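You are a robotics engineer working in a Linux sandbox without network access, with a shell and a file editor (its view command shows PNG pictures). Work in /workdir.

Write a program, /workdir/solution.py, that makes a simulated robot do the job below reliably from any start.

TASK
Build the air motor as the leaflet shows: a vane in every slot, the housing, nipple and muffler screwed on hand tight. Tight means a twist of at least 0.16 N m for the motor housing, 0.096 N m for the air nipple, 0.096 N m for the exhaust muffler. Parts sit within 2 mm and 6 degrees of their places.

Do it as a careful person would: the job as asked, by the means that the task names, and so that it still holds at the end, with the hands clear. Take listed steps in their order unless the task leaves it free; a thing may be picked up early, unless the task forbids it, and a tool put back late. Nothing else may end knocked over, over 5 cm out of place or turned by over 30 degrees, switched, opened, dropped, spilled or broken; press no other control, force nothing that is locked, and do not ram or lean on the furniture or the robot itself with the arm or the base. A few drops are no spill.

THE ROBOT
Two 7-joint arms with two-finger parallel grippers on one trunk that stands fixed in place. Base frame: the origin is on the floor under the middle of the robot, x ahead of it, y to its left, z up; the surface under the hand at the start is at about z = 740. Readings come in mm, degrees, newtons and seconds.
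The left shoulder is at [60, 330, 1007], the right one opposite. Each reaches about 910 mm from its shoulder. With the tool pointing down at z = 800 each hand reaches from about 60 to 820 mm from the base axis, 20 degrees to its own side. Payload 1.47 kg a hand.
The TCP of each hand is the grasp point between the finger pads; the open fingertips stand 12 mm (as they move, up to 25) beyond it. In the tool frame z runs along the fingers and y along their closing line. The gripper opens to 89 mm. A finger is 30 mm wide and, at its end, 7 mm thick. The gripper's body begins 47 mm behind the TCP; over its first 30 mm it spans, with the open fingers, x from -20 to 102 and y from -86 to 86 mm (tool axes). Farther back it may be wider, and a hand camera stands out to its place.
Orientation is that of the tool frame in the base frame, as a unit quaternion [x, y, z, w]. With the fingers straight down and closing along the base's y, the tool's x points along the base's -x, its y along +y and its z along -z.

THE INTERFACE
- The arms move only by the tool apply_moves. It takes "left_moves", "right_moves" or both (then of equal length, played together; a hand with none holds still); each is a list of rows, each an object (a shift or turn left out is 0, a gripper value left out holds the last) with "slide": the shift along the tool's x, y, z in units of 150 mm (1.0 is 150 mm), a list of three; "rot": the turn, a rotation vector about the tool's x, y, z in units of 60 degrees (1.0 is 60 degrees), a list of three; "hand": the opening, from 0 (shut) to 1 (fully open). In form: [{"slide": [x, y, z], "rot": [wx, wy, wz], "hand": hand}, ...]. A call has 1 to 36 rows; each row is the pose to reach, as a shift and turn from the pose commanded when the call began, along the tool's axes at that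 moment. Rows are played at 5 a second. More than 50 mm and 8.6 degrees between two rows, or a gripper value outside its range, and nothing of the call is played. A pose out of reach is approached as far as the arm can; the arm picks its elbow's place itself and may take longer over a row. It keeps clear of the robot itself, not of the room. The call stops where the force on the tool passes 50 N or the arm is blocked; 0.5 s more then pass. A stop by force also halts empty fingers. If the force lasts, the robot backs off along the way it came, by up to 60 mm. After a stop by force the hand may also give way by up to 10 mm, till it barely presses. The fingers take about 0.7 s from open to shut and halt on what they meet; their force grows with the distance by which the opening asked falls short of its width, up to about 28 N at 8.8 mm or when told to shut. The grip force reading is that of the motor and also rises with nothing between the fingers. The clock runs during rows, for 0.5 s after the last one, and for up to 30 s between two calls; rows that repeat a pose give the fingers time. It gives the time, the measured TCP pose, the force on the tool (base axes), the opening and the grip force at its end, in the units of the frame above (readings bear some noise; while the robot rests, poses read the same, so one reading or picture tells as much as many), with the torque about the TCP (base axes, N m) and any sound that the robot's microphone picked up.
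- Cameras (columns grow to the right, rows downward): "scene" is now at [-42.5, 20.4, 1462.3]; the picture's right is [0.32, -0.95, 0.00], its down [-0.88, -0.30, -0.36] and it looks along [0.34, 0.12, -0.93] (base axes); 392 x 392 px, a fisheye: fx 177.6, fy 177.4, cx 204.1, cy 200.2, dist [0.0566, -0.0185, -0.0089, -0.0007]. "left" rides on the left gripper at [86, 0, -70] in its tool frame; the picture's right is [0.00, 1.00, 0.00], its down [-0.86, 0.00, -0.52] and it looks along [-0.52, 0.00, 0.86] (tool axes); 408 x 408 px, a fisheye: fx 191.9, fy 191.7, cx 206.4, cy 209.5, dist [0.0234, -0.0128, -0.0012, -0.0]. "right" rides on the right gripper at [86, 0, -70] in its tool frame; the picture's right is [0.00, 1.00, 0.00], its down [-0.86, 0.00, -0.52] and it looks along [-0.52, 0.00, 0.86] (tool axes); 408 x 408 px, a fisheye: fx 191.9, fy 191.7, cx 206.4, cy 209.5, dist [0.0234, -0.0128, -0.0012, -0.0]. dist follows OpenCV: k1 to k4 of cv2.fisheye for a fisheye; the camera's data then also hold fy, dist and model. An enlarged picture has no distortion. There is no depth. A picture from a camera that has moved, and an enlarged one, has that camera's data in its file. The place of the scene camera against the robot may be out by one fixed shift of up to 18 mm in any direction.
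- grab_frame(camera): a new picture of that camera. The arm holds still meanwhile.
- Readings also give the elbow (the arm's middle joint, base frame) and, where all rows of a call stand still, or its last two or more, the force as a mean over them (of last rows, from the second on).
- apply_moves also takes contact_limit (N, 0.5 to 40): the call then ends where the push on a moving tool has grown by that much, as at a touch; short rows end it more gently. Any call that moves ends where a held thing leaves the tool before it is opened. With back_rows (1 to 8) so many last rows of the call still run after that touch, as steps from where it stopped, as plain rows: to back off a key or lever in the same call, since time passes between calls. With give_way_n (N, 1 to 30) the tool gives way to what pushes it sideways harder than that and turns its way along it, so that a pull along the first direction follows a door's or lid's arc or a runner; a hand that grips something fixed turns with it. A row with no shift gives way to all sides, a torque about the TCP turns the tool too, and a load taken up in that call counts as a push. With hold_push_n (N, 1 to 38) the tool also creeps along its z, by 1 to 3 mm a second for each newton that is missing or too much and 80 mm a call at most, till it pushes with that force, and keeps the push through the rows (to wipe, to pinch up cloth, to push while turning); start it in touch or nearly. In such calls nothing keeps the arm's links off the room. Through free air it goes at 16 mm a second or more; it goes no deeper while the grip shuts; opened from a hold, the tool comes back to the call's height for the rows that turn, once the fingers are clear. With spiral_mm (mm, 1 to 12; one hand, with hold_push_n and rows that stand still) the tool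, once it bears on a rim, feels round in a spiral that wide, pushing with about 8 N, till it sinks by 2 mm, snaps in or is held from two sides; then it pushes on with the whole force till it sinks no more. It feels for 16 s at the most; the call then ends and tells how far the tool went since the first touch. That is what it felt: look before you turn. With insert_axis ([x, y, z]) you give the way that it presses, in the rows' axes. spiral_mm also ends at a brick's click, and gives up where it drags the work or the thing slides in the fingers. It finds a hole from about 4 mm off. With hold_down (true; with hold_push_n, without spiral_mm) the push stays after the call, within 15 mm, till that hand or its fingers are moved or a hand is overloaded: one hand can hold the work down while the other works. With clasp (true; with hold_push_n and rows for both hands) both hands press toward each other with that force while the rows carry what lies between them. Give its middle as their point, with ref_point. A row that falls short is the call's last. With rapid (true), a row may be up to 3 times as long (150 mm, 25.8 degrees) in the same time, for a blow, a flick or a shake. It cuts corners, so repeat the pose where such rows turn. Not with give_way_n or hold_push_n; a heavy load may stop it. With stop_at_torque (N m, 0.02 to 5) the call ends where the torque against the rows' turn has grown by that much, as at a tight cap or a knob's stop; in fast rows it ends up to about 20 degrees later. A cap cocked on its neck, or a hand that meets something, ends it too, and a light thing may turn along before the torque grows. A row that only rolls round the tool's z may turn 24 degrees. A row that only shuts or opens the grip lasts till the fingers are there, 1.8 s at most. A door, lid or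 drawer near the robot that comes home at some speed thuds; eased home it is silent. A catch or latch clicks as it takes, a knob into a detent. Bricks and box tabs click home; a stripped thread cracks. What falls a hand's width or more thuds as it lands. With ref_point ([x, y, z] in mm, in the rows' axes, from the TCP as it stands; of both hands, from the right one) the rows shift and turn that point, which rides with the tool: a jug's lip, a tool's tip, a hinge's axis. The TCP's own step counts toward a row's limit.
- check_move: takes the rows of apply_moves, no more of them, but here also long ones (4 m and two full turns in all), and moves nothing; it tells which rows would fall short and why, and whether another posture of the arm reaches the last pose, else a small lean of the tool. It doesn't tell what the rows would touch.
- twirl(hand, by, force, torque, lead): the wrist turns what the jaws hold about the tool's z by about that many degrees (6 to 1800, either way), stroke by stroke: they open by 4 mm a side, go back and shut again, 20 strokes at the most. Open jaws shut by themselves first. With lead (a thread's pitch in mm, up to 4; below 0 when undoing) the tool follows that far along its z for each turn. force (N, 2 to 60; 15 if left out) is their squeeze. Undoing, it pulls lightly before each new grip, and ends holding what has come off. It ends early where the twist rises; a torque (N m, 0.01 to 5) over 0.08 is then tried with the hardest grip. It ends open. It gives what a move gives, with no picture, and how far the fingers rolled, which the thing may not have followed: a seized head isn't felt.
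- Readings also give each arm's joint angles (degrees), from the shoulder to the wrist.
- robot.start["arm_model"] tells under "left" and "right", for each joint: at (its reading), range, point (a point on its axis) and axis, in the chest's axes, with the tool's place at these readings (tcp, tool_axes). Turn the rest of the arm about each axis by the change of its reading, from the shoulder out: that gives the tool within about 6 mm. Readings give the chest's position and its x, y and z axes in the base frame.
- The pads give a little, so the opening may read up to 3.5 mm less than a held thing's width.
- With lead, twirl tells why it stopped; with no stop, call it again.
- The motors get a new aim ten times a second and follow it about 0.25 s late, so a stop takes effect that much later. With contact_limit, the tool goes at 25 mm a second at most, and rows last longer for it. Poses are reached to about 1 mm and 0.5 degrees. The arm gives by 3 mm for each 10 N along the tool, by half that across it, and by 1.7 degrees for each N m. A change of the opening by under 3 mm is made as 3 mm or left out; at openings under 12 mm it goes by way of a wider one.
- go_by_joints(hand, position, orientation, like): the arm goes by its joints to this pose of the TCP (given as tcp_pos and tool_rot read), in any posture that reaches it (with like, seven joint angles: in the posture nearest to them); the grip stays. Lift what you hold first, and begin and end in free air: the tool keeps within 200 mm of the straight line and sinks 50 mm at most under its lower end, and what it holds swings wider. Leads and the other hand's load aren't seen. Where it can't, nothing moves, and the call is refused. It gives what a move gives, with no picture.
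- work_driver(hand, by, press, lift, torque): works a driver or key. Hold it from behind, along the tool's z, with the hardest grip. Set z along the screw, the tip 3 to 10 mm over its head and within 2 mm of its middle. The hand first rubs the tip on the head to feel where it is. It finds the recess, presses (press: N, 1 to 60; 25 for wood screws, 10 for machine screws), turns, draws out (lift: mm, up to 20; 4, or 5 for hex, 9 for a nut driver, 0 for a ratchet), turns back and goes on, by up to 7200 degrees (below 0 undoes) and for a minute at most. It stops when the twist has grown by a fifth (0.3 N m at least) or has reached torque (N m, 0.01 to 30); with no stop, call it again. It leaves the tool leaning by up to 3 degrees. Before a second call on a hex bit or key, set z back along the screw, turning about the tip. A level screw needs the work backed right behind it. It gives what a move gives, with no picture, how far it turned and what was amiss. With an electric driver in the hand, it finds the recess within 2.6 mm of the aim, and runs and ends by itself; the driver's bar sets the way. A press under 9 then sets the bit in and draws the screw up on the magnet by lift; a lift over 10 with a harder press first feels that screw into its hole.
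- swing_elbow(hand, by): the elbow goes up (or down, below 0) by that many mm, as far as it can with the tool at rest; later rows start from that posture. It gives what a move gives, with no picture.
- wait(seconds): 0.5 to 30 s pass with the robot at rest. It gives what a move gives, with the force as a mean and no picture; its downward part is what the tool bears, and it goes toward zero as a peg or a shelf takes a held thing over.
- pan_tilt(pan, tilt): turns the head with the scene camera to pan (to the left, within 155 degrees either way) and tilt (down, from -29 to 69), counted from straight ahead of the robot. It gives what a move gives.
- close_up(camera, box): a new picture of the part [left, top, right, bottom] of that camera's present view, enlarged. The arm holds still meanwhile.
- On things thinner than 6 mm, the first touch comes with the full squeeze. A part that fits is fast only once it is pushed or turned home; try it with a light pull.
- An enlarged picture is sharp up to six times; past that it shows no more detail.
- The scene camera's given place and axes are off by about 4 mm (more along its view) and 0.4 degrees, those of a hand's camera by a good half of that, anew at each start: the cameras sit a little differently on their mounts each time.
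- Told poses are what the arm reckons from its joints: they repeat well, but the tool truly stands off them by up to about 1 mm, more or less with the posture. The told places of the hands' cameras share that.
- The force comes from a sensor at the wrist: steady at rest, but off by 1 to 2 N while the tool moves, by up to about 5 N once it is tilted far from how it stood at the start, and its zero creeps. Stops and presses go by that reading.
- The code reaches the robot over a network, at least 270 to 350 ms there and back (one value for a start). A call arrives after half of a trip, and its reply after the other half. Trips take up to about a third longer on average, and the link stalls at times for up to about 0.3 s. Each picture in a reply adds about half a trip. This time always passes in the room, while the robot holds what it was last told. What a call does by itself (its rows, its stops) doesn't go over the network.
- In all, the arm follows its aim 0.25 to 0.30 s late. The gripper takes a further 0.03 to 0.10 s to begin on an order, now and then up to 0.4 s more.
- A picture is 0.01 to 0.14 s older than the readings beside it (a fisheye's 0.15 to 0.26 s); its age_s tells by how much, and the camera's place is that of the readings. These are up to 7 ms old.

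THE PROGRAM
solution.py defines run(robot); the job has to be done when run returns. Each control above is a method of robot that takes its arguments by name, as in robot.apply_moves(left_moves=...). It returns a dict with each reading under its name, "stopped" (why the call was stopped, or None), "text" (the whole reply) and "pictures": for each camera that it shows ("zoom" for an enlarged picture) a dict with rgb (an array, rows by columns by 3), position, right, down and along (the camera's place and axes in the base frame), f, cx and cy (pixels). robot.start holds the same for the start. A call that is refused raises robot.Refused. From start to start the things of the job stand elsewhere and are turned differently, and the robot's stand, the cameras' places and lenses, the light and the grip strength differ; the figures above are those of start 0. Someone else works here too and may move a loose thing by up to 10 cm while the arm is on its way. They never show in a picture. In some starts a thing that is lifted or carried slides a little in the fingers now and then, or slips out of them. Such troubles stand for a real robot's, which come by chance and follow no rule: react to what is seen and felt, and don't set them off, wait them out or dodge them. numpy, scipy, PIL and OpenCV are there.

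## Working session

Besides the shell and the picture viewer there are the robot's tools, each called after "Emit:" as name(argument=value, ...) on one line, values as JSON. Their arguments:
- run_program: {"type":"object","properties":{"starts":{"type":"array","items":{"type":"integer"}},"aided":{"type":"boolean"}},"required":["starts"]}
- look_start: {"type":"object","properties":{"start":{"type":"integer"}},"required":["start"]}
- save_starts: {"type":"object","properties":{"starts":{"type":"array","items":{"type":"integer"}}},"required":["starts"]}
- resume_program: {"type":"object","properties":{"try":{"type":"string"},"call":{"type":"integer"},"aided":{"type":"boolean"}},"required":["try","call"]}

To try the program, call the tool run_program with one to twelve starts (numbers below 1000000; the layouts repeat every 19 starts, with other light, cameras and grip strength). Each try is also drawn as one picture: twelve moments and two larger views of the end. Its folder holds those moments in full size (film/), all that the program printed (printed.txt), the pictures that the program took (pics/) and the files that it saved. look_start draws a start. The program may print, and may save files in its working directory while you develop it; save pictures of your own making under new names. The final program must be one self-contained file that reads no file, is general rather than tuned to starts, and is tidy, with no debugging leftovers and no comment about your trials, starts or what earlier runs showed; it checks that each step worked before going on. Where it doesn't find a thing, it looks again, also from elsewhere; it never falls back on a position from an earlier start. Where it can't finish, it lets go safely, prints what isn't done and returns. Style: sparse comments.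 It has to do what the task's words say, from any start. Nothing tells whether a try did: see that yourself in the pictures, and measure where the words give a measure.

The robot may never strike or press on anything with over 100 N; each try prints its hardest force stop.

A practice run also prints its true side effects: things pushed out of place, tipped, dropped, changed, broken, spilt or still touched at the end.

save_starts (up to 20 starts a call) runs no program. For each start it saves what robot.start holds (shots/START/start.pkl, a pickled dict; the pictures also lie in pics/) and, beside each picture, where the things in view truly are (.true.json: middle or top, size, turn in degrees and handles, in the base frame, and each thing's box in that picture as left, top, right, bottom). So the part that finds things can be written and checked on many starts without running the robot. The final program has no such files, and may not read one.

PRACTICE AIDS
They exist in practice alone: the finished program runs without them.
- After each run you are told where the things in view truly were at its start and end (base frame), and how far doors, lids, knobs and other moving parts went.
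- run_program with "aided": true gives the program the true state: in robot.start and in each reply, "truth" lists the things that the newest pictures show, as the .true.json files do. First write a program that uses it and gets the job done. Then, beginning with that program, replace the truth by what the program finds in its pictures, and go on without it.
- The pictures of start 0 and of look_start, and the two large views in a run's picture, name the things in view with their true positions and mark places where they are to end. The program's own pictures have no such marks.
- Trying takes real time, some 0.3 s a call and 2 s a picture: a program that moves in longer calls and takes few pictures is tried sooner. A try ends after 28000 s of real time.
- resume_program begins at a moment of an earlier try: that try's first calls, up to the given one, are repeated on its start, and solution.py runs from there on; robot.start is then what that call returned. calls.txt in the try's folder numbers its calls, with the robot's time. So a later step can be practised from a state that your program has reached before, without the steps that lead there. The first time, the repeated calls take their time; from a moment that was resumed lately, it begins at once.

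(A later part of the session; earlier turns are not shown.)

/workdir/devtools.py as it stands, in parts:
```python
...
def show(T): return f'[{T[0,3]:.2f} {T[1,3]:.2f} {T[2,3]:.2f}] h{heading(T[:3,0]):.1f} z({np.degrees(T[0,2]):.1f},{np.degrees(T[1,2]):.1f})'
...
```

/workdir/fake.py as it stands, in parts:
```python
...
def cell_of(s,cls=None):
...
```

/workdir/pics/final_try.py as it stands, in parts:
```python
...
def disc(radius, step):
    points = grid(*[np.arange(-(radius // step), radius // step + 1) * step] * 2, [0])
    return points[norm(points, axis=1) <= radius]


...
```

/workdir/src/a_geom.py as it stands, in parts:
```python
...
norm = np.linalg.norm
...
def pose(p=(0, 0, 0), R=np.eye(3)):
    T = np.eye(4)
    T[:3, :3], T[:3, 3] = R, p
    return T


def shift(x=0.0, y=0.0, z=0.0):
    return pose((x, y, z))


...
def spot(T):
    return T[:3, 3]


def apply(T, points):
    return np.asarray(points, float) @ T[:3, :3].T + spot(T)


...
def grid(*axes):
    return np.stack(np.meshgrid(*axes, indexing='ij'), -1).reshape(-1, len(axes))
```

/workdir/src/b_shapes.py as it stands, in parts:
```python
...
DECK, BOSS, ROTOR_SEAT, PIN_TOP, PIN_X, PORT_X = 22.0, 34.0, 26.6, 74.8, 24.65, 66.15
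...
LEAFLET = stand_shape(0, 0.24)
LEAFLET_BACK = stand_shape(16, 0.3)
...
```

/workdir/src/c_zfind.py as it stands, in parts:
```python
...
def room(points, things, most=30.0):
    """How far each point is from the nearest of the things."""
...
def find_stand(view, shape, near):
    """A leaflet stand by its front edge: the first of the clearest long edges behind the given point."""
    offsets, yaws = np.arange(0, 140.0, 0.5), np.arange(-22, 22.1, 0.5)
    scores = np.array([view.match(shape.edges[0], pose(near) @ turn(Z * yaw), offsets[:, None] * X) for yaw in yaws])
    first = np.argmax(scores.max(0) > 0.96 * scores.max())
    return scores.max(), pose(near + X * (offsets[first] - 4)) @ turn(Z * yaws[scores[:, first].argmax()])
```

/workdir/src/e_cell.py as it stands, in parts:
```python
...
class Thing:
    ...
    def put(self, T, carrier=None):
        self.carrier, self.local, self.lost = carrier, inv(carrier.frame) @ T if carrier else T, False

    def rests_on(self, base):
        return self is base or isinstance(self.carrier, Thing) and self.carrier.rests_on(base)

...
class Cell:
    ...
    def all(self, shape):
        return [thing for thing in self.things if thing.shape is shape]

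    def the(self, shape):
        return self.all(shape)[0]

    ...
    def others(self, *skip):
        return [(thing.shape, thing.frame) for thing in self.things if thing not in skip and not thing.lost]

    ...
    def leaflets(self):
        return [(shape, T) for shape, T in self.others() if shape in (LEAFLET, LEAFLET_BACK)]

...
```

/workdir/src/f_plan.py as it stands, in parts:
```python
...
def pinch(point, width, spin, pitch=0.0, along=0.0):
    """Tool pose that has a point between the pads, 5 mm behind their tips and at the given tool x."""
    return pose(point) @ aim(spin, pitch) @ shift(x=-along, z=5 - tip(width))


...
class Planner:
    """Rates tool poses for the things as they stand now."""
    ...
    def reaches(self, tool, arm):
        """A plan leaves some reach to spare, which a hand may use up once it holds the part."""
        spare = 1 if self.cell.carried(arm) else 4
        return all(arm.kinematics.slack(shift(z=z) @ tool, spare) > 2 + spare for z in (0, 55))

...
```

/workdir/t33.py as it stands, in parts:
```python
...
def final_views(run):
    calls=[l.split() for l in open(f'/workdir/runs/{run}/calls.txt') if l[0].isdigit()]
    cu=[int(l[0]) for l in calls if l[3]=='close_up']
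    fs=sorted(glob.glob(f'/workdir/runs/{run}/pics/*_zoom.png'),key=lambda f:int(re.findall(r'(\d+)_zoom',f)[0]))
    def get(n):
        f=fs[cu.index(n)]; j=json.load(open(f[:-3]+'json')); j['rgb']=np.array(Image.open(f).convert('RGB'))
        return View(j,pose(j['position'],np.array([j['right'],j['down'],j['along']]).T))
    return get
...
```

View /workdir/runs/052_start101/film.png

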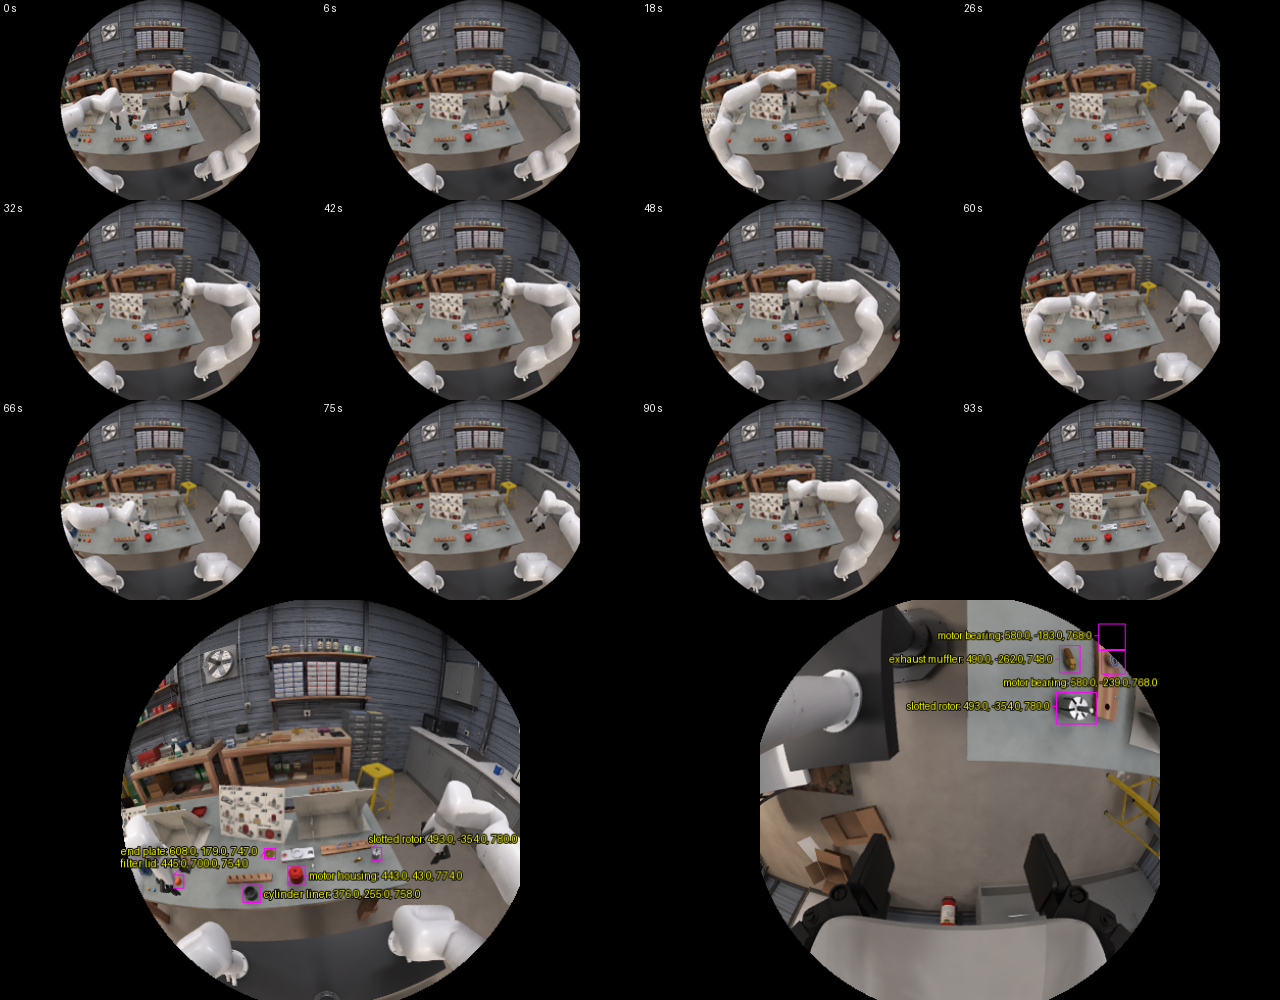

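View /workdir/runs/052_start103/film.png

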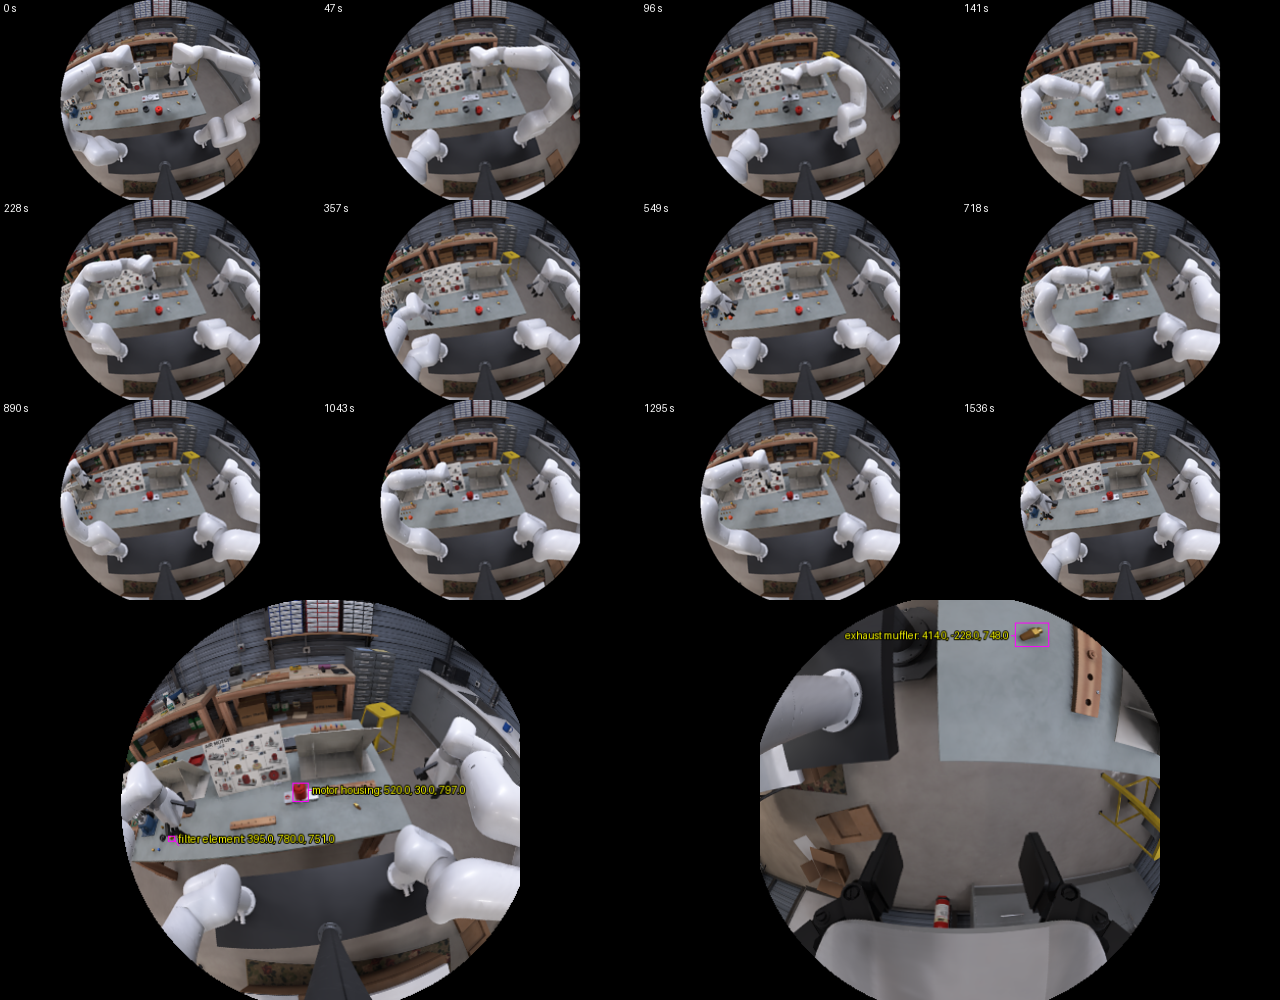

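```bash
cd /workdir && cat pp.py t33.py t26.py; cut -c1-150 runs/052_start101/calls.txt | tail -32; ls runs/052_start101/pics | head -50 | tr '\n' ' '
```

```text
"""montage of a final run's pictures by call number: pp.py RUN first last [cols size]"""
import sys,glob,re,json
from PIL import Image,ImageDraw
run,a,b=sys.argv[1],int(sys.argv[2]),int(sys.argv[3]); cols=int(sys.argv[4]) if len(sys.argv)>4 else 6; size=int(sys.argv[5]) if len(sys.argv)>5 else 220
calls=[l.split() for l in open(f'/workdir/runs/{run}/calls.txt') if l[0].isdigit()]
cu=[(int(l[0]),float(l[1])) for l in calls if l[3]=='close_up']
fs=sorted(glob.glob(f'/workdir/runs/{run}/pics/*_zoom.png'),key=lambda f:int(re.findall(r'(\d+)_zoom',f)[0]))
print(len(cu),len(fs))
sel=[(n,t,f) for (n,t),f in zip(cu,fs) if a<=n<=b]
W=Image.new('RGB',(cols*size,(len(sel)+cols-1)//cols*size))
for i,(n,t,f) in enumerate(sel):
    im=Image.open(f).convert('RGB').resize((size,size),Image.LANCZOS); j=json.load(open(f[:-3]+'json'))
    p=j.get('position',[0,0,0]); ImageDraw.Draw(im).text((2,2),f'{n} {t:.0f}s {p[0]:.0f},{p[1]:.0f},{p[2]:.0f}',fill=(255,255,0)); W.paste(im,(size*(i%cols),size*(i//cols)))
W.save('/workdir/pics/v.png')
from t18 import *
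import json,re
def final_views(run):
    calls=[l.split() for l in open(f'/workdir/runs/{run}/calls.txt') if l[0].isdigit()]
    cu=[int(l[0]) for l in calls if l[3]=='close_up']
    fs=sorted(glob.glob(f'/workdir/runs/{run}/pics/*_zoom.png'),key=lambda f:int(re.findall(r'(\d+)_zoom',f)[0]))
    def get(n):
        f=fs[cu.index(n)]; j=json.load(open(f[:-3]+'json')); j['rgb']=np.array(Image.open(f).convert('RGB'))
        return View(j,pose(j['position'],np.array([j['right'],j['down'],j['along']]).T))
    return get
if __name__=='__main__':
    get=final_views('050_start94'); ims=[]
    for n in (438,444,450,454,458,474,479,484):
        v=get(n); P=[shift(541,-157,740)@T for T in LOOKS[NIPPLE][3]]
        T,s=recognise([v],NIPPLE,P,12,[],6)
        print(n,f'{s:.2f}',show(T),f'grain {v.grain:.2f} scale {v.scale(spot(T)):.1f}')
        ims.append(draw(v,[(NIPPLE,T)],2,[],f'{n} {s:.2f}'))
    from mont import mont; mont(ims,cols=4,size=440)
"""replay the search for lost parts on saved views"""
from t18 import *
import sys,time
N={v.name:v for v in (MANIFOLD,BEARING,LINER,ROTOR,VANE,PLATE,HOUSING,NIPPLE,MUFFLER)}
run=sys.argv[1]; want=[int(x) for x in sys.argv[2:]]; known=None
for n,kind,nm,d,before,T,others,arms in pickle.load(open(f'runs/{run}/views.pkl','rb')):
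    sh=N[nm]
    if kind in('overview','inspect'): known=[(globals()[a],S) for a,S in others if a]
    if known is None or want and n not in want: continue
    t=time.time()
    if kind=='confirm':
        v=View(*d); v.discount(known); r=26+sh.radius/2
        S,s=recognise([v],sh,likely_poses(v,sh,spot(before),r,740,known),4,known,4); V=[v]
    elif kind=='inspect':
        V=[View(*x) for x in d]; m=middle_of(sh,before); r=14+sh.radius/5
        S,s=fullest_fit(V,sh,[recognise(V,sh,[before],r,known,12)]+[recognise(V,sh,likely_poses(v,sh,m,r,740,known),4,known,4) for v in V])
    else: continue
    print(n,kind,nm,f'{s:.2f}',show(S),f'tilt {tilt(S):.0f}','| was',show(T),f'{tilt(T):.0f}',f'{time.time()-t:.1f}s',flush=True)
    Image.fromarray(np.hstack([draw(v,[(sh,S)],1,known,f'{n} {s:.2f}') for v in V])).save(f'pics/r{n}.jpg')
19 32.2 s close_up
20 32.8 s close_up
21 33.9 s close_up
22 35.7 s close_up
23 37.0 s close_up
24 38.5 s close_up
25 40.4 s close_up
26 42.1 s close_up
27 45.6 s apply_moves
28 46.0 s close_up
29 46.8 s close_up
30 47.6 s close_up
31 49.3 s close_up
32 50.7 s close_up
33 54.9 s apply_moves
34 58.1 s apply_moves
35 59.6 s apply_moves
36 60.0 s close_up
37 61.2 s apply_moves
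38 63.1 s apply_moves
39 64.5 s apply_moves
40 64.9 s close_up
41 66.1 s apply_moves
42 67.8 s apply_moves
43 69.3 s apply_moves
44 69.6 s close_up
45 74.8 s apply_moves
46 78.3 s apply_moves
47 79.2 s close_up
48 80.9 s close_up
49 89.7 s apply_moves
50 93.2 s apply_moves
000_left.json 000_left.png 000_right.json 000_right.png 000_scene.json 000_scene.png 010_zoom.json 010_zoom.png 011_zoom.json 011_zoom.png 012_zoom.json 012_zoom.png 015_zoom.json 015_zoom.png 019_zoom.json 019_zoom.png 020_zoom.json 020_zoom.png 021_zoom.json 021_zoom.png 024_zoom.json 024_zoom.png 025_zoom.json 025_zoom.png 026_zoom.json 026_zoom.png 027_zoom.json 027_zoom.png 028_zoom.json 028_zoom.png 030_zoom.json 030_zoom.png 031_zoom.json 031_zoom.png 032_zoom.json 032_zoom.png 035_zoom.json 035_zoom.png 036_zoom.json 036_zoom.png 037_zoom.json 037_zoom.png 039_zoom.json 039_zoom.png 040_zoom.json 040_zoom.png 045_zoom.json 045_zoom.png 050_zoom.json 050_zoom.png 
```

```bash
cd /workdir && python3 pp.py 052_start101 0 50 6 240; cat src/b_shapes.py | sed -n '/LEAFLET/,+6p' | head -70; sed -n '/def find_stand/,/^def /p' src/c_zfind.py
```

```text
25 25
LEAFLET = stand_shape(0, 0.24)
LEAFLET_BACK = stand_shape(16, 0.3)


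def tip(opening):
    """How far the fingertips stand beyond the TCP."""
    return math.sqrt(55 ** 2 - (opening / 2 - 9.03) ** 2) - 29.84
def find_stand(view, shape, near):
    """A leaflet stand by its front edge: the first of the clearest long edges behind the given point."""
    offsets, yaws = np.arange(0, 140.0, 0.5), np.arange(-22, 22.1, 0.5)
    scores = np.array([view.match(shape.edges[0], pose(near) @ turn(Z * yaw), offsets[:, None] * X) for yaw in yaws])
    first = np.argmax(scores.max(0) > 0.96 * scores.max())
    return scores.max(), pose(near + X * (offsets[first] - 4)) @ turn(Z * yaws[scores[:, first].argmax()])
```

View /workdir/pics/v.png

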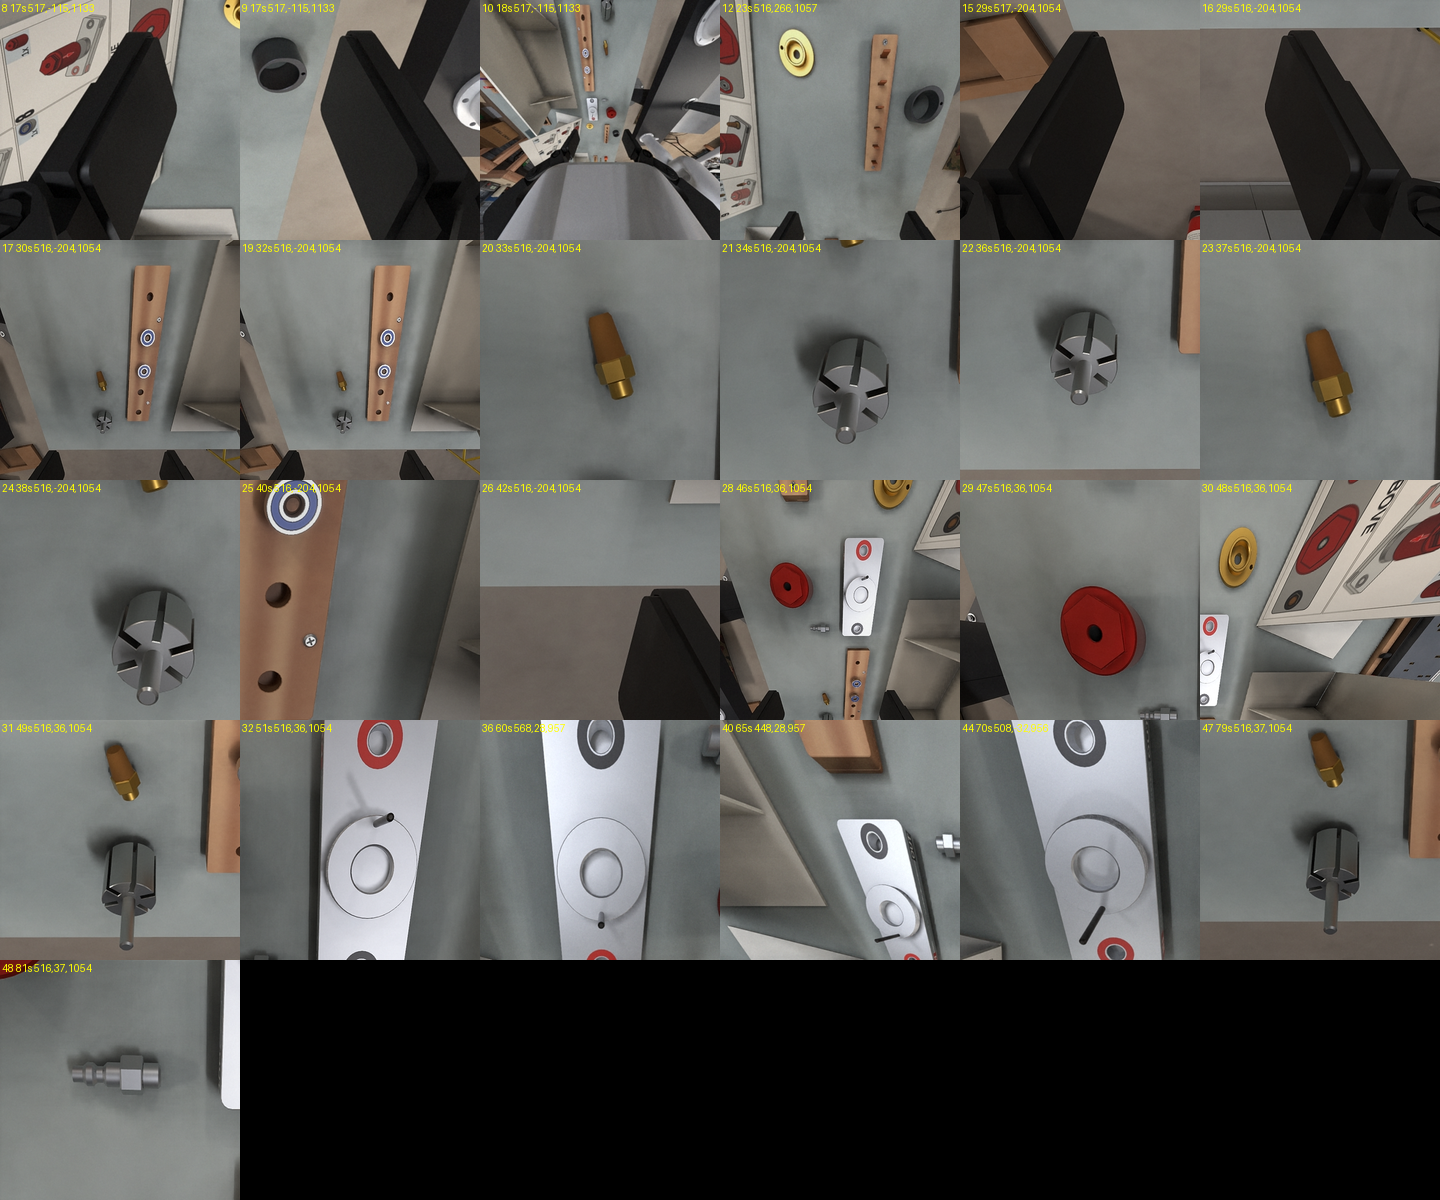

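```bash
cd /workdir && sed -n '/^def stand_shape/,/^$/p' src/b_shapes.py; cat > t36.py <<'E'
from t33 import *
import fake
from fake import cell_of
get=final_views('052_start101')
c=cell_of(6,fake.Job); centre=np.array([570,30,740.])
for n,stand,sg in ((12,LEAFLET,1),(17,LEAFLET_BACK,-1)):
    s,T=find_stand(get(n),stand,centre+Y*240*sg+X*50); print(n,s,show(T))
    c.things[1+(sg<0)].put(T)
print([(t.shape.name,show(t.frame)) for t in c.things if t.shape.name not in('vane',)])
m=c.the(fake.MANIFOLD); start=m.frame; planner=fake.Planner(c,*c.things)
def w(T):
    return fake.room(apply(T,[Z*75]),c.leaflets(),99)[0], [[all(planner.reaches(T@pinch((x,0,31),17,spin+a),arm) for a in(-32,0,32)) for arm in c.arms] for x,spin in((PORT_X,180),(-PORT_X,0))]
print(w(start))
loose=c.others(*(t for t in c.things if t.rests_on(m)))
outline=grid(np.linspace(-82,82,21),np.linspace(-33,33,9),[5])
for step in sorted(disc(130,7),key=lambda step:(norm(spot(start)+step-c.centre)>45,norm(step*[1,4,0])))[:25]:
    way=np.array([apply(pose(step*t)@start,outline) for t in(0.5,1)])
    print(step,f'{fake.room(way,loose).min():.1f}',w(shift(5)@pose(step)@start))
E
python3 t36.py
```

```text
def stand_shape(setback, lean):
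    """The room that a leaflet stand takes behind the front edge of its foot."""
    s = Shape('stand', 0, 500).line((0, -150, 0), (0, 150, 0), 3).block((0, 200), (-260, 260), (0, 4))
    s.solids.append(lambda a, b, c: largest((setback + lean * c - a) / math.hypot(1, lean), abs(b) - 260, c - 270))
    return s

12 0.9456454016681071 [706.50 270.00 740.00] h-16.0 z(0.0,0.0)
17 0.9554499317457005 [672.00 -210.00 740.00] h0.5 z(0.0,0.0)
[('manifold', '[570.00 30.00 740.00] h90.0 z(0.0,0.0)'), ('stand', '[706.50 270.00 740.00] h-16.0 z(0.0,0.0)'), ('stand', '[672.00 -210.00 740.00] h0.5 z(0.0,0.0)'), ('rack', '[460.00 275.00 740.00] h0.0 z(0.0,0.0)'), ('rack', '[580.00 -225.50 740.00] h0.0 z(0.0,0.0)'), ('bearing', '[580.00 -183.00 764.00] h0.0 z(0.0,0.0)'), ('bearing', '[580.00 -239.00 764.00] h0.0 z(0.0,0.0)'), ('nipple', '[507.04 -38.77 748.50] h-92.0 z(-57.3,2.0)'), ('liner', '[376.00 255.00 740.00] h-172.0 z(0.0,0.0)'), ('end plate', '[608.00 179.00 740.00] h-20.0 z(0.0,0.0)'), ('muffler', '[495.42 -282.22 750.70] h-165.0 z(-14.7,55.0)'), ('housing', '[443.00 43.00 740.00] h-89.0 z(0.0,0.0)'), ('rotor', '[493.00 -354.00 740.00] h-12.0 z(0.0,0.0)')]
(np.float64(71.0), [[True, True], [True, True]])
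[0 0 0] 26.6 (np.float64(71.0), [[True, True], [True, True]])
[-7  0  0] 22.3 (np.float64(71.0), [[True, True], [True, True]])
[7 0 0] 20.9 (np.float64(69.54914193897409), [[True, True], [True, True]])
[-14   0   0] 15.3 (np.float64(73.71061136294554), [[True, True], [True, True]])
[14  0  0] 15.4 (np.float64(63.00611126989935), [[True, True], [True, True]])
[-21   0   0] 8.6 (np.float64(80.43944323451376), [[True, True], [True, True]])
[21  0  0] 9.2 (np.float64(56.46308060082461), [[True, True], [True, True]])
[-28   0   0] 1.9 (np.float64(87.16827510608198), [[True, True], [True, True]])
[ 0 -7  0] 26.2 (np.float64(71.0), [[True, True], [True, True]])
[0 7 0] 26.2 (np.float64(71.0), [[True, True], [True, True]])
[28  0  0] 4.2 (np.float64(49.92004993174988), [[True, True], [True, True]])
[-7 -7  0] 22.2 (np.float64(71.0), [[True, True], [True, True]])
[-7  7  0] 22.3 (np.float64(71.0), [[True, True], [True, True]])
[ 7 -7  0] 20.2 (np.float64(67.67295808573857), [[True, True], [True, True]])
[7 7 0] 21.8 (np.float64(71.0), [[True, True], [True, True]])
[-14  -7   0] 15.5 (np.float64(71.78114987222648), [[True, True], [True, True]])
[-14   7   0] 15.3 (np.float64(75.64007285366449), [[True, True], [True, True]])
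[14 -7  0] 15.7 (np.float64(61.12992741666384), [[True, True], [True, True]])
[14  7  0] 15.0 (np.float64(64.88229512313497), [[True, True], [True, True]])
[-35   0   0] -1.6 (np.float64(93.8971069776502), [[True, True], [True, True]])
[-21  -7   0] 8.5 (np.float64(78.5099817437947), [[True, True], [True, True]])
[-21   7   0] 8.6 (np.float64(82.36890472523271), [[True, True], [True, True]])
[21 -7  0] 9.0 (np.float64(54.58689674758911), [[True, True], [True, True]])
[21  7  0] 10.4 (np.float64(58.339264454060235), [[True, True], [True, True]])
[35  0  0] -1.3 (np.float64(43.37701926267514), [[True, True], [True, True]])
```

```bash
cd /workdir && cat src/c_zfind.py; cat src/c_vision.py
```

```text
# ---------------------------------------------------------------- finding things on the bench

def spins(period, step):
    return [turn(Z * a) for a in np.arange(0, period or 1, step)]


def resting(shape, lean, height, rolls=(0,), step=7.5):
    """Poses of a shape that leans over by an angle, with its middle at a height above the origin."""
    return [S @ shift(z=height) @ turn(X * lean) @ turn(Z * roll) @ shift(z=-shape.height / 2)
            for S in spins(360, step) for roll in rolls]


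# How each thing shows up from afar: its colour, the level and size of that patch, and its poses about the patch.
LOOKS = {
    MANIFOLD: ('bright', DECK, 60, spins(180, 5)),
    VANE_RACK: ('brown', 16, 90, [turn(Z * a) for a in range(-6, 7, 2)]),
    BEARING_RACK: ('brown', 15, 100, [turn(Z * a) for a in range(-6, 7, 2)]),
    HOUSING: ('red', 40, 36, spins(60, 10)),
    PLATE: ('brass', 8, 29, [shift()]),
    LINER: ('dark', 20, 32, spins(360, 45)),
    ROTOR: ('steel', 38, 24, spins(60, 10) + resting(ROTOR, 27, 37.6, (0, 20, 40), 30)),
    MUFFLER: ('brass', 9, 15, resting(MUFFLER, 96, 8.2)),
    NIPPLE: ('steel', 9, 15, resting(NIPPLE, 90, 8.5, (0, 30))),
    BEARING: ('blue and steel', 8, 12, [shift()]),
    VANE: ('umber', 2, 10, []),
}
# How a part may lie after a fall: its greatest lean, the step between leans, and its turns about its own axis.
TUMBLES = {HOUSING: (180, 15, (0, 30)), PLATE: (180, 15, (0,)), LINER: (90, 15, (0, 120, 240)), ROTOR: (120, 10, (0, 15, 30, 45)),
           MUFFLER: (120, 12, (0, 30)), NIPPLE: (120, 10, (0, 30)), BEARING: (90, 15, (0,)), VANE: (90, 10, (0, 45, 90, 135))}
# The score from which a fit is believed; the nipple is nearly as grey as the bench.
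SURE, SURE_OF = 0.45, {NIPPLE: 0.36, BEARING: 0.58}
IN_RING = Shape('ring').ring(DECK, 10.5, x=PORT_X).hull
END_FOR_END = shift(z=28.9) @ turn(X * 180)
ANY_POSE = (9, 9, 9, 15, 15, 15)


def middle_of(shape, T):
    return apply(T, Z * shape.height / 2)


def room(points, things, most=30.0):
    """How far each point is from the nearest of the things."""
    gaps = np.full(points.shape[:-1], float(most))
    for shape, T in things:
        near = norm(points - middle_of(shape, T), axis=-1) < math.hypot(shape.radius, shape.height / 2) + 1.5 * most
        if near.any():
            gaps[near] = np.minimum(gaps[near], shape.distance(apply(inv(T), points[near])))
    return gaps


def is_square(shape, T):
    """Whether a thing rests on a level face."""
    return tilt(T) < 4 or shape is VANE and abs(T[2, :3]).max() > 0.99


def lies_level(shape, T):
    return shape in (NIPPLE, MUFFLER) and 84 < tilt(T) < 102


def underside(shape, T):
    """The level on which a thing rests; a lying hexagon is taken to rest on a flat."""
    return apply(T, Z * 14.5)[2] - 8.55 if lies_level(shape, T) else apply(T, shape.hull)[:, 2].min()


def leeway(shape, T):
    """How far a thing that rests on the bench may differ from a pose that was tried."""
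    return (9, 9, 0.15, 0.2, 0.2, 15) if is_square(shape, T) else (9, 9, 0.7, 3, 3, 15)


def levelled(shape, T, bench):
    """A pose that was seen nearly level, or nearly on the bench, made exactly so."""
    if is_square(shape, T):
        k, middle = abs(T[2, :3]).argmax(), middle_of(shape, T)
        T = pose(middle) @ turn(np.degrees(np.cross(T[:3, k] * np.sign(T[2, k]), Z))) @ pose(-middle) @ T
    height = underside(shape, T) - bench
    return shift(z=-height) @ T if height < 1.5 else T


def hole_score(view, shape, T):
    """How well a picture shows the dowel hole of a liner or end plate where a pose has it."""
    hole = Shape('hole').ring(36 if shape is LINER else 6, 2.65, x=PIN_X).edges[0]
    return view.match(hole, T, blur=view.scale(spot(T)) * 0.25)[0]


def find_hole(view, shape, T, angles):
    return max((T @ turn(Z * a) for a in angles), key=lambda S: hole_score(view, shape, S))


def patches(view, shape, bench, wanted, known, count):
    """The most telling patches of a shape's colour and size that the known things don't account for."""
    colour, level, size, _ = LOOKS[shape]
    span = np.arange(-400, 400, 2.0)
    cells = view.on_level(np.full(2, view.size / 2), bench + level) + grid(span, span, [0]).reshape(len(span), -1, 3)
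    pixels = view.project(cells)
    mask = sample(view.colours[colour] * view.mask, pixels) * view.shows(pixels) * wanted(cells)
    mask[mask > 0] *= view.unhidden(view.on_level(pixels[mask > 0], bench), known, 3)
    patch = cv2.GaussianBlur(mask, (0, 0), size / 3.3) - cv2.GaussianBlur(mask, (0, 0), size / 1.6)
    peaks = (patch == cv2.dilate(patch, np.ones((size // 2 * 2 + 1,) * 2))) & (patch > 0.02)
    return pixels[peaks][np.argsort(-patch[peaks])[:count]]


def footing(view, pixel, shape, bench, known):
    """Where a shape that shows at a pixel rests, be it on the bench or on one of the known things."""
    points = np.array([view.on_level(pixel, bench + z) for z in np.arange(LOOKS[shape][1], 130, 2)])
    return points[view.unhidden(points, known).argmax()] - Z * LOOKS[shape][1]


def credit(view, shape, T, known):
    """1 for a pose in plain sight, less where known things hide most of it and 0 where it cannot be."""
    points = apply(T, view.edges(shape, T)[:, :3])
    if not len(points) or (room(apply(T, shape.hull), known, 1) < 0.5).mean() > 0.7:
        return 0.0
    if shape is VANE and view.share('umber', apply(T, grid([-2, 2], [0], range(14, 35, 3)))) < 0.4:
        return 0.0
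    return min(1.0, view.unhidden(points, known).mean() / 0.6)


def relief(centre, reach, bench, known):
    """A function that tells the height of the bench or of what stands on it, thin things aside."""
    span = np.arange(-reach, reach, 2.0)
    cells = grid(span, span, np.arange(0, 100, 2.0)) + np.r_[centre[:2], bench]
    heights = np.where(room(cells, known, 1) < 0.5, cells[:, 2], bench).reshape(len(span), len(span), -1).max(2)
    heights = cv2.erode(heights.T.astype(np.float32), np.ones((3, 3)))
    return lambda points: sample(heights, (points[..., :2] - centre[:2] + reach) / 2)


def likely_poses(view, shape, seed, radius, bench, known):
    """Out of all the ways in which a part may rest near a seed point, the ones that suit a picture best."""
    most, stride, rolls = TUMBLES[shape]
    height = relief(seed, radius + shape.radius + shape.height / 2, bench, known)
    step = max(1.2, shape.radius / 11, radius / 22)
    shifts, found = disc(radius, step), [(-1, pose(seed))]
    for lean in range(0, most + 1, stride):
        for T in resting(shape, lean, 0, rolls, stride / max(math.sin(math.radians(lean)), 0.3)):
            points = apply(pose(seed) @ T, shape.hull[::1 + len(shape.hull) // 60])
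            rises = (height(points + shifts[:, None]) - points[:, 2]).max(1)
            T = pose(seed + Z * rises[len(rises) // 2]) @ T
            shifts[:, 2] = rises - rises[len(rises) // 2]
            rows = view.edges(shape, T, (), 150)
            if len(rows) > 12:
                scores = view.match(rows, T, shifts, 0.6 * step * view.scale(spot(T)))
                found.append((scores.max() * math.sqrt(len(rows)), pose(shifts[scores.argmax()]) @ T))
    return [T for _, T in sorted(found, key=lambda item: -item[0])[:25]]


def fullest_fit(views, shape, fits):
    """Of fits in unlike poses, the one that accounts for the most."""
    return max(fits, key=lambda item: item[1] * math.sqrt(sum(len(view.edges(shape, item[0])) for view in views)))


def recognise(views, shape, poses, radius, known, depth=0):
    """Pose and score of the shape within radius of one of the poses, and within depth of its level."""
    view = views[0]
    step = float(np.clip(max(2.2 / view.scale(spot(poses[0])), radius / (10 if depth else 16)), 1, 4))
    shifts = np.vstack([disc(radius, step) + Z * z for z in np.linspace(-depth, depth, 1 + int(depth / step))])
    found, starts = [(poses[0], 0.0)], search(views, shape, poses, shifts, (), step / 2, 6)
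    if shape is NIPPLE:
        starts += [T @ END_FOR_END for T in starts[:3] if abs(tilt(T) - 90) < 25]
    for T in starts:
        spread = ANY_POSE if depth else leeway(shape, T)
        if shape in (LINER, PLATE) and tilt(T) < 45:
            T = find_hole(view, shape, fit(views, shape, T, spread, known, 0.6 + step)[0], range(0, 360, 2))
        T, score = fit(views, shape, T, spread, known, 0.6 + step)
        if shape is MANIFOLD:
            T = max((T, T @ turn(Z * 180)), key=lambda S: view.share('red', apply(S, IN_RING)))
        found.append((T, score * credit(view, shape, T, known)))
    return fullest_fit(views, shape, found)


def find_stand(view, shape, near):
    """A leaflet stand by its front edge: the first of the clearest long edges behind the given point."""
    offsets, yaws = np.arange(0, 140.0, 0.5), np.arange(-22, 22.1, 0.5)
    scores = np.array([view.match(shape.edges[0], pose(near) @ turn(Z * yaw), offsets[:, None] * X) for yaw in yaws])
    first = np.argmax(scores.max(0) > 0.96 * scores.max())
    return scores.max(), pose(near + X * (offsets[first] - 4)) @ turn(Z * yaws[scores[:, first].argmax()])


# ---------------------------------------------------------------- pictures

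SIGHT = 0.8 + 160 * np.linspace(0, 1, 60) ** 1.6
SIGHT_GAP = np.minimum(SIGHT / 4 - 0.5, 0.8)


class View:
    """An enlarged picture with its camera's pose."""

    def __init__(self, picture, camera, fingers=()):
        self.rgb, self.camera, self.fingers = picture['rgb'], camera, fingers
        self.f, self.centre = picture['f'], np.array([picture['cx'], picture['cy']])
        self.size = self.rgb.shape[0]
        self.image = cv2.GaussianBlur(self.rgb.astype(np.float32), (0, 0), 0.8)
        gx, gy = (cv2.Sobel(self.image, cv2.CV_32F, *d) / 8 for d in ((1, 0), (0, 1)))
        self.slope = np.sqrt((gx * gx + gy * gy).sum(2))
        self.grain = max(0.6, float(np.percentile(self.slope, 30)))
        doubled = np.dstack([(gx * gx - gy * gy).sum(2), 2 * (gx * gy).sum(2)])
        self.flow = doubled / (self.slope ** 2 + (4 * self.grain) ** 2)[..., None]
        self.flows = {0: self.flow}

    def project(self, points):
        Q = (points - spot(self.camera)) @ self.camera[:3, :3]
        return self.centre + self.f * Q[..., :2] / np.maximum(Q[..., 2:], 1)

    def on_level(self, pixels, z):
        rays = np.insert((pixels - self.centre) / self.f, 2, 1, -1) @ self.camera[:3, :3].T
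        return spot(self.camera) + rays * (z - self.camera[2, 3]) / np.minimum(rays[..., 2:], -0.05)

    def scale(self, point):
        """Pixels per mm at a point."""
        return self.f / max(30, (point - spot(self.camera)) @ self.camera[:3, 2])

    def shows(self, pixels, margin=3):
        return ((pixels > margin) & (pixels < self.size - 1 - margin)).all(-1)

    @cached_property
    def colours(self):
        """How much each pixel has of each colour, judged against the grey of the bench."""
        logs = np.log(self.image + 6)
        grey = np.ptp(logs, axis=2) < 0.35
        r, g, b = np.moveaxis(logs - (np.median(logs[grey], 0) if grey.any() else 0), 2, 0)
        plain = cv2.erode((abs(r - b) < 0.3).astype(np.uint8), np.ones((5, 5)))
        steel = np.clip(self.slope / (10 * self.grain) - 0.4, 0, 1) * plain
        masks = {'red': (r - g > 0.2) & (r - g > 2 * (g - b)), 'steel': steel, 'blue and steel': (b - r > 0.18) + 0.6 * steel,
                 'brass': (g - b > 0.25) & (r - g < 0.7),
                 'brown': (r - b > 0.3) & (r - g > 0.12) & (r - g < 2.5 * (g - b) + 0.3),
                 'umber': (r - g > 0.37) & (abs(g - b - 0.7 * (r - g)) < 0.4 * (r - g)),
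                 'bright': np.clip(2.5 * g, 0, 1) * plain, 'dark': np.clip(-1.5 * g - 0.2, 0, 1) * plain}
        return {name: mask.astype(np.float32) for name, mask in masks.items()}

    @cached_property
    def mask(self):
        """1 for the pixels that searches go by: those that no finger covers."""
        mask = np.ones(self.slope.shape, np.uint8)
        for points in self.fingers:
            cv2.fillConvexPoly(mask, cv2.convexHull(self.project(points).astype(np.int32)), 0)
        return cv2.erode(mask, np.ones((9, 9)))

    def discount(self, things):
        """Blanks the edges that the things account for."""
        for shape, T in things:
            for pixel in self.project(apply(T, self.edges(shape, T, things)[:, :3])).astype(int).tolist():
                cv2.circle(self.mask, pixel, round(1.2 * self.scale(spot(T))), 0, -1)
        self.flows = {0: self.flow * self.mask[..., None]}

    def share(self, colour, points):
        """The share of the points that have the colour."""
        pixels = self.project(np.asarray(points))[None]
        return float((sample(self.colours[colour], pixels) * self.shows(pixels)).mean())

    def blurred_flow(self, blur):
        blur = round(blur * 2) / 2
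        if blur not in self.flows:
            self.flows[blur] = cv2.GaussianBlur(self.flow * self.mask[..., None], (0, 0), blur)
        return self.flows[blur]

    def unhidden(self, points, things, gap=SIGHT_GAP):
        """Which points have a free line of sight past the things."""
        sight = points[:, None] + unit(spot(self.camera) - points)[:, None] * SIGHT[:, None]
        clear = np.ones(len(points), bool)
        for shape, T in things:
            near = clear & (norm(points - spot(T), axis=1) < shape.radius + shape.height + SIGHT[-1])
            if near.any() and shape.solids:
                clear[near] = (shape.distance(apply(inv(T), sight[near])) > gap).all(1)
        return clear

    def edges(self, shape, T, others=(), most=9999):
        """The shape's edge points (and directions) that nothing hides; of those that coincide, only one."""
        rows = shape.outline(apply(inv(T), spot(self.camera)))
        stride = 1 + len(rows) // most
        rows = rows[::stride]
        rows = rows[self.shows(self.project(apply(T, rows[:, :3])), -20)]
        rows = rows[self.unhidden(apply(T, rows[:, :3]), [(shape, T)], -0.25)]
        cells = np.round(self.project(apply(T, rows[:, :3])) / (0.8 * stride * self.scale(spot(T))))
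        rows = rows[np.unique(cells @ (1, 9999), return_index=True)[1]]
        return rows[self.unhidden(apply(T, rows[:, :3]), others)]

    def trace(self, rows, T):
        """Edge points in the base frame, their pixels and the edges' normals in the picture."""
        points = apply(T, rows[:, :3])
        pixels = self.project(points)
        along = unit(self.project(points + 0.1 * rows[:, 3:] @ T[:3, :3].T) - pixels)
        return points, pixels, along[:, ::-1] * [1, -1]

    def nearest_edges(self, pixels, normals, reach):
        """Offset along each normal to the best edge in reach, and whether there is one."""
        steps = np.arange(-math.ceil(reach) - 1, math.ceil(reach) + 1.1, 0.5)
        across = pixels[:, None] + steps[:, None] * normals[:, None]
        along = (normals[:, ::-1] * [1, -1])[:, None]
        profile = sum(sample(self.image, across + k * along) for k in (-2, -1, 0, 1, 2)) / 5
        g, steps = norm(profile[:, 2:] - profile[:, :-2], axis=2), steps[2:-2]
        a, b, c = g[:, :-2], g[:, 1:-1], g[:, 2:]
        worth = np.where((b > a) & (b >= c) & (b > 2.5 * self.grain), np.sqrt(b) * np.exp(-(steps / reach) ** 2), 0)
        best = np.arange(len(pixels)), worth.argmax(1)
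        a, b, c = a[best], b[best], c[best]
        offsets = steps[best[1]] + 0.25 * (a - c) / np.minimum(a - 2 * b + c, -1e-6)
        return offsets, (worth[best] > 0) & self.shows(pixels)

    def match(self, rows, T, shifts=np.zeros((1, 3)), blur=0.0):
        """How well the picture's edges run along the model's (-1 to 1), for each shift of it."""
        points, _, normals = self.trace(rows, T)
        pixels = self.project(points + shifts[:, None])
        doubled = np.c_[normals[:, 0] ** 2 - normals[:, 1] ** 2, 2 * normals.prod(1)]
        return ((sample(self.blurred_flow(blur), pixels) * doubled).sum(2) * self.shows(pixels)).mean(1)


def sample(image, pixels):
    pixels = pixels.astype(np.float32)
    return cv2.remap(image, pixels[..., 0], pixels[..., 1], cv2.INTER_LINEAR, borderMode=cv2.BORDER_REPLICATE)


def fit(views, shape, T, spread, others=(), reach=2.0, prior=None, axes=np.eye(3)):
    """Pose that lays the shape's edges on the pictures' edges, and how well they agree.

    spread says how far (along and about the given axes) the shape's middle may lie from the prior pose."""
    prior = T if prior is None else prior
    middle = Z * shape.height / 2
    frame = np.kron(np.eye(2), axes)
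    stiffness = frame @ np.diag(1 / np.square(spread)) @ frame.T
    for k, part in enumerate((1, 0.7, 0.5, 0.35, 0.25, 0.15, 0, 0)):
        if k in (0, 3, 6):
            seen = [(view, view.edges(shape, T, others)) for view in views]
            seen = [(view, rows) for view, rows in seen if len(rows) > 8]
        if not seen:
            return T, 0.0
        centre, slopes, misses, widths = apply(T, middle), [], [], []
        for view, rows in seen:
            points, pixels, normals = view.trace(rows, T)
            width = float(np.clip(part * reach * view.scale(centre), 2, 30))
            offsets, found = view.nearest_edges(pixels, normals, width)
            g = np.stack([((view.project(points + 0.01 * e) - pixels) * normals).sum(1) * 100 for e in np.eye(3)], 1)
            slopes.append(np.c_[g, np.radians(np.cross(points - centre, g))][found])
            misses.append(offsets[found])
            widths.append(np.full(found.sum(), width / 3))
        J, miss, width = np.vstack(slopes), np.concatenate(misses), np.concatenate(widths)
        off = np.r_[centre - apply(prior, middle), turn_of(T @ inv(prior))]
        step = np.zeros(6)
        for _ in range(4):
            weight = 25 / (len(miss) + 30) / (1 + ((miss - J @ step) / width) ** 2)
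            step = np.linalg.solve(J.T @ (weight[:, None] * J) + stiffness, J.T @ (weight * miss) - stiffness @ off)
        T = pose(centre + step[:3]) @ turn(step[3:]) @ pose(-centre) @ T
    return T, float(np.mean([view.match(rows, T)[0] for view, rows in seen]))


def best_fit(fits):
    return max(fits, key=lambda item: item[1])


def search(views, shape, guesses, shifts, others=(), blur=1.0, keep=3):
    """The best few of the guessed poses, each at its best shift."""
    found = []
    for T in guesses:
        seen = [(view, view.edges(shape, T, others, 250)) for view in views]
        scores = [view.match(rows, T, shifts, blur * view.scale(spot(T))) * math.sqrt(len(rows))
                  for view, rows in seen if len(rows) > 12]
        if scores:
            found.append((sum(scores).max(), pose(shifts[sum(scores).argmax()]) @ T))
    return [T for _, T in sorted(found, key=lambda item: -item[0])[:keep]]


def disc(radius, step):
    points = grid(*[np.arange(-(radius // step), radius // step + 1) * step] * 2, [0])
    return points[norm(points, axis=1) <= radius]


def locate(view, shape, guesses, radius, spread, others=()):
    """Pose and score of a shape that stands within radius of one of the guesses."""
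    step = max(0.6, radius / 14)
    starts = search([view], shape, guesses, disc(radius, step), others, step / 2) + guesses[:1]
    return best_fit([fit([view], shape, T, spread, others, 0.6 + step) for T in starts] + [(guesses[0], 0.0)])
```

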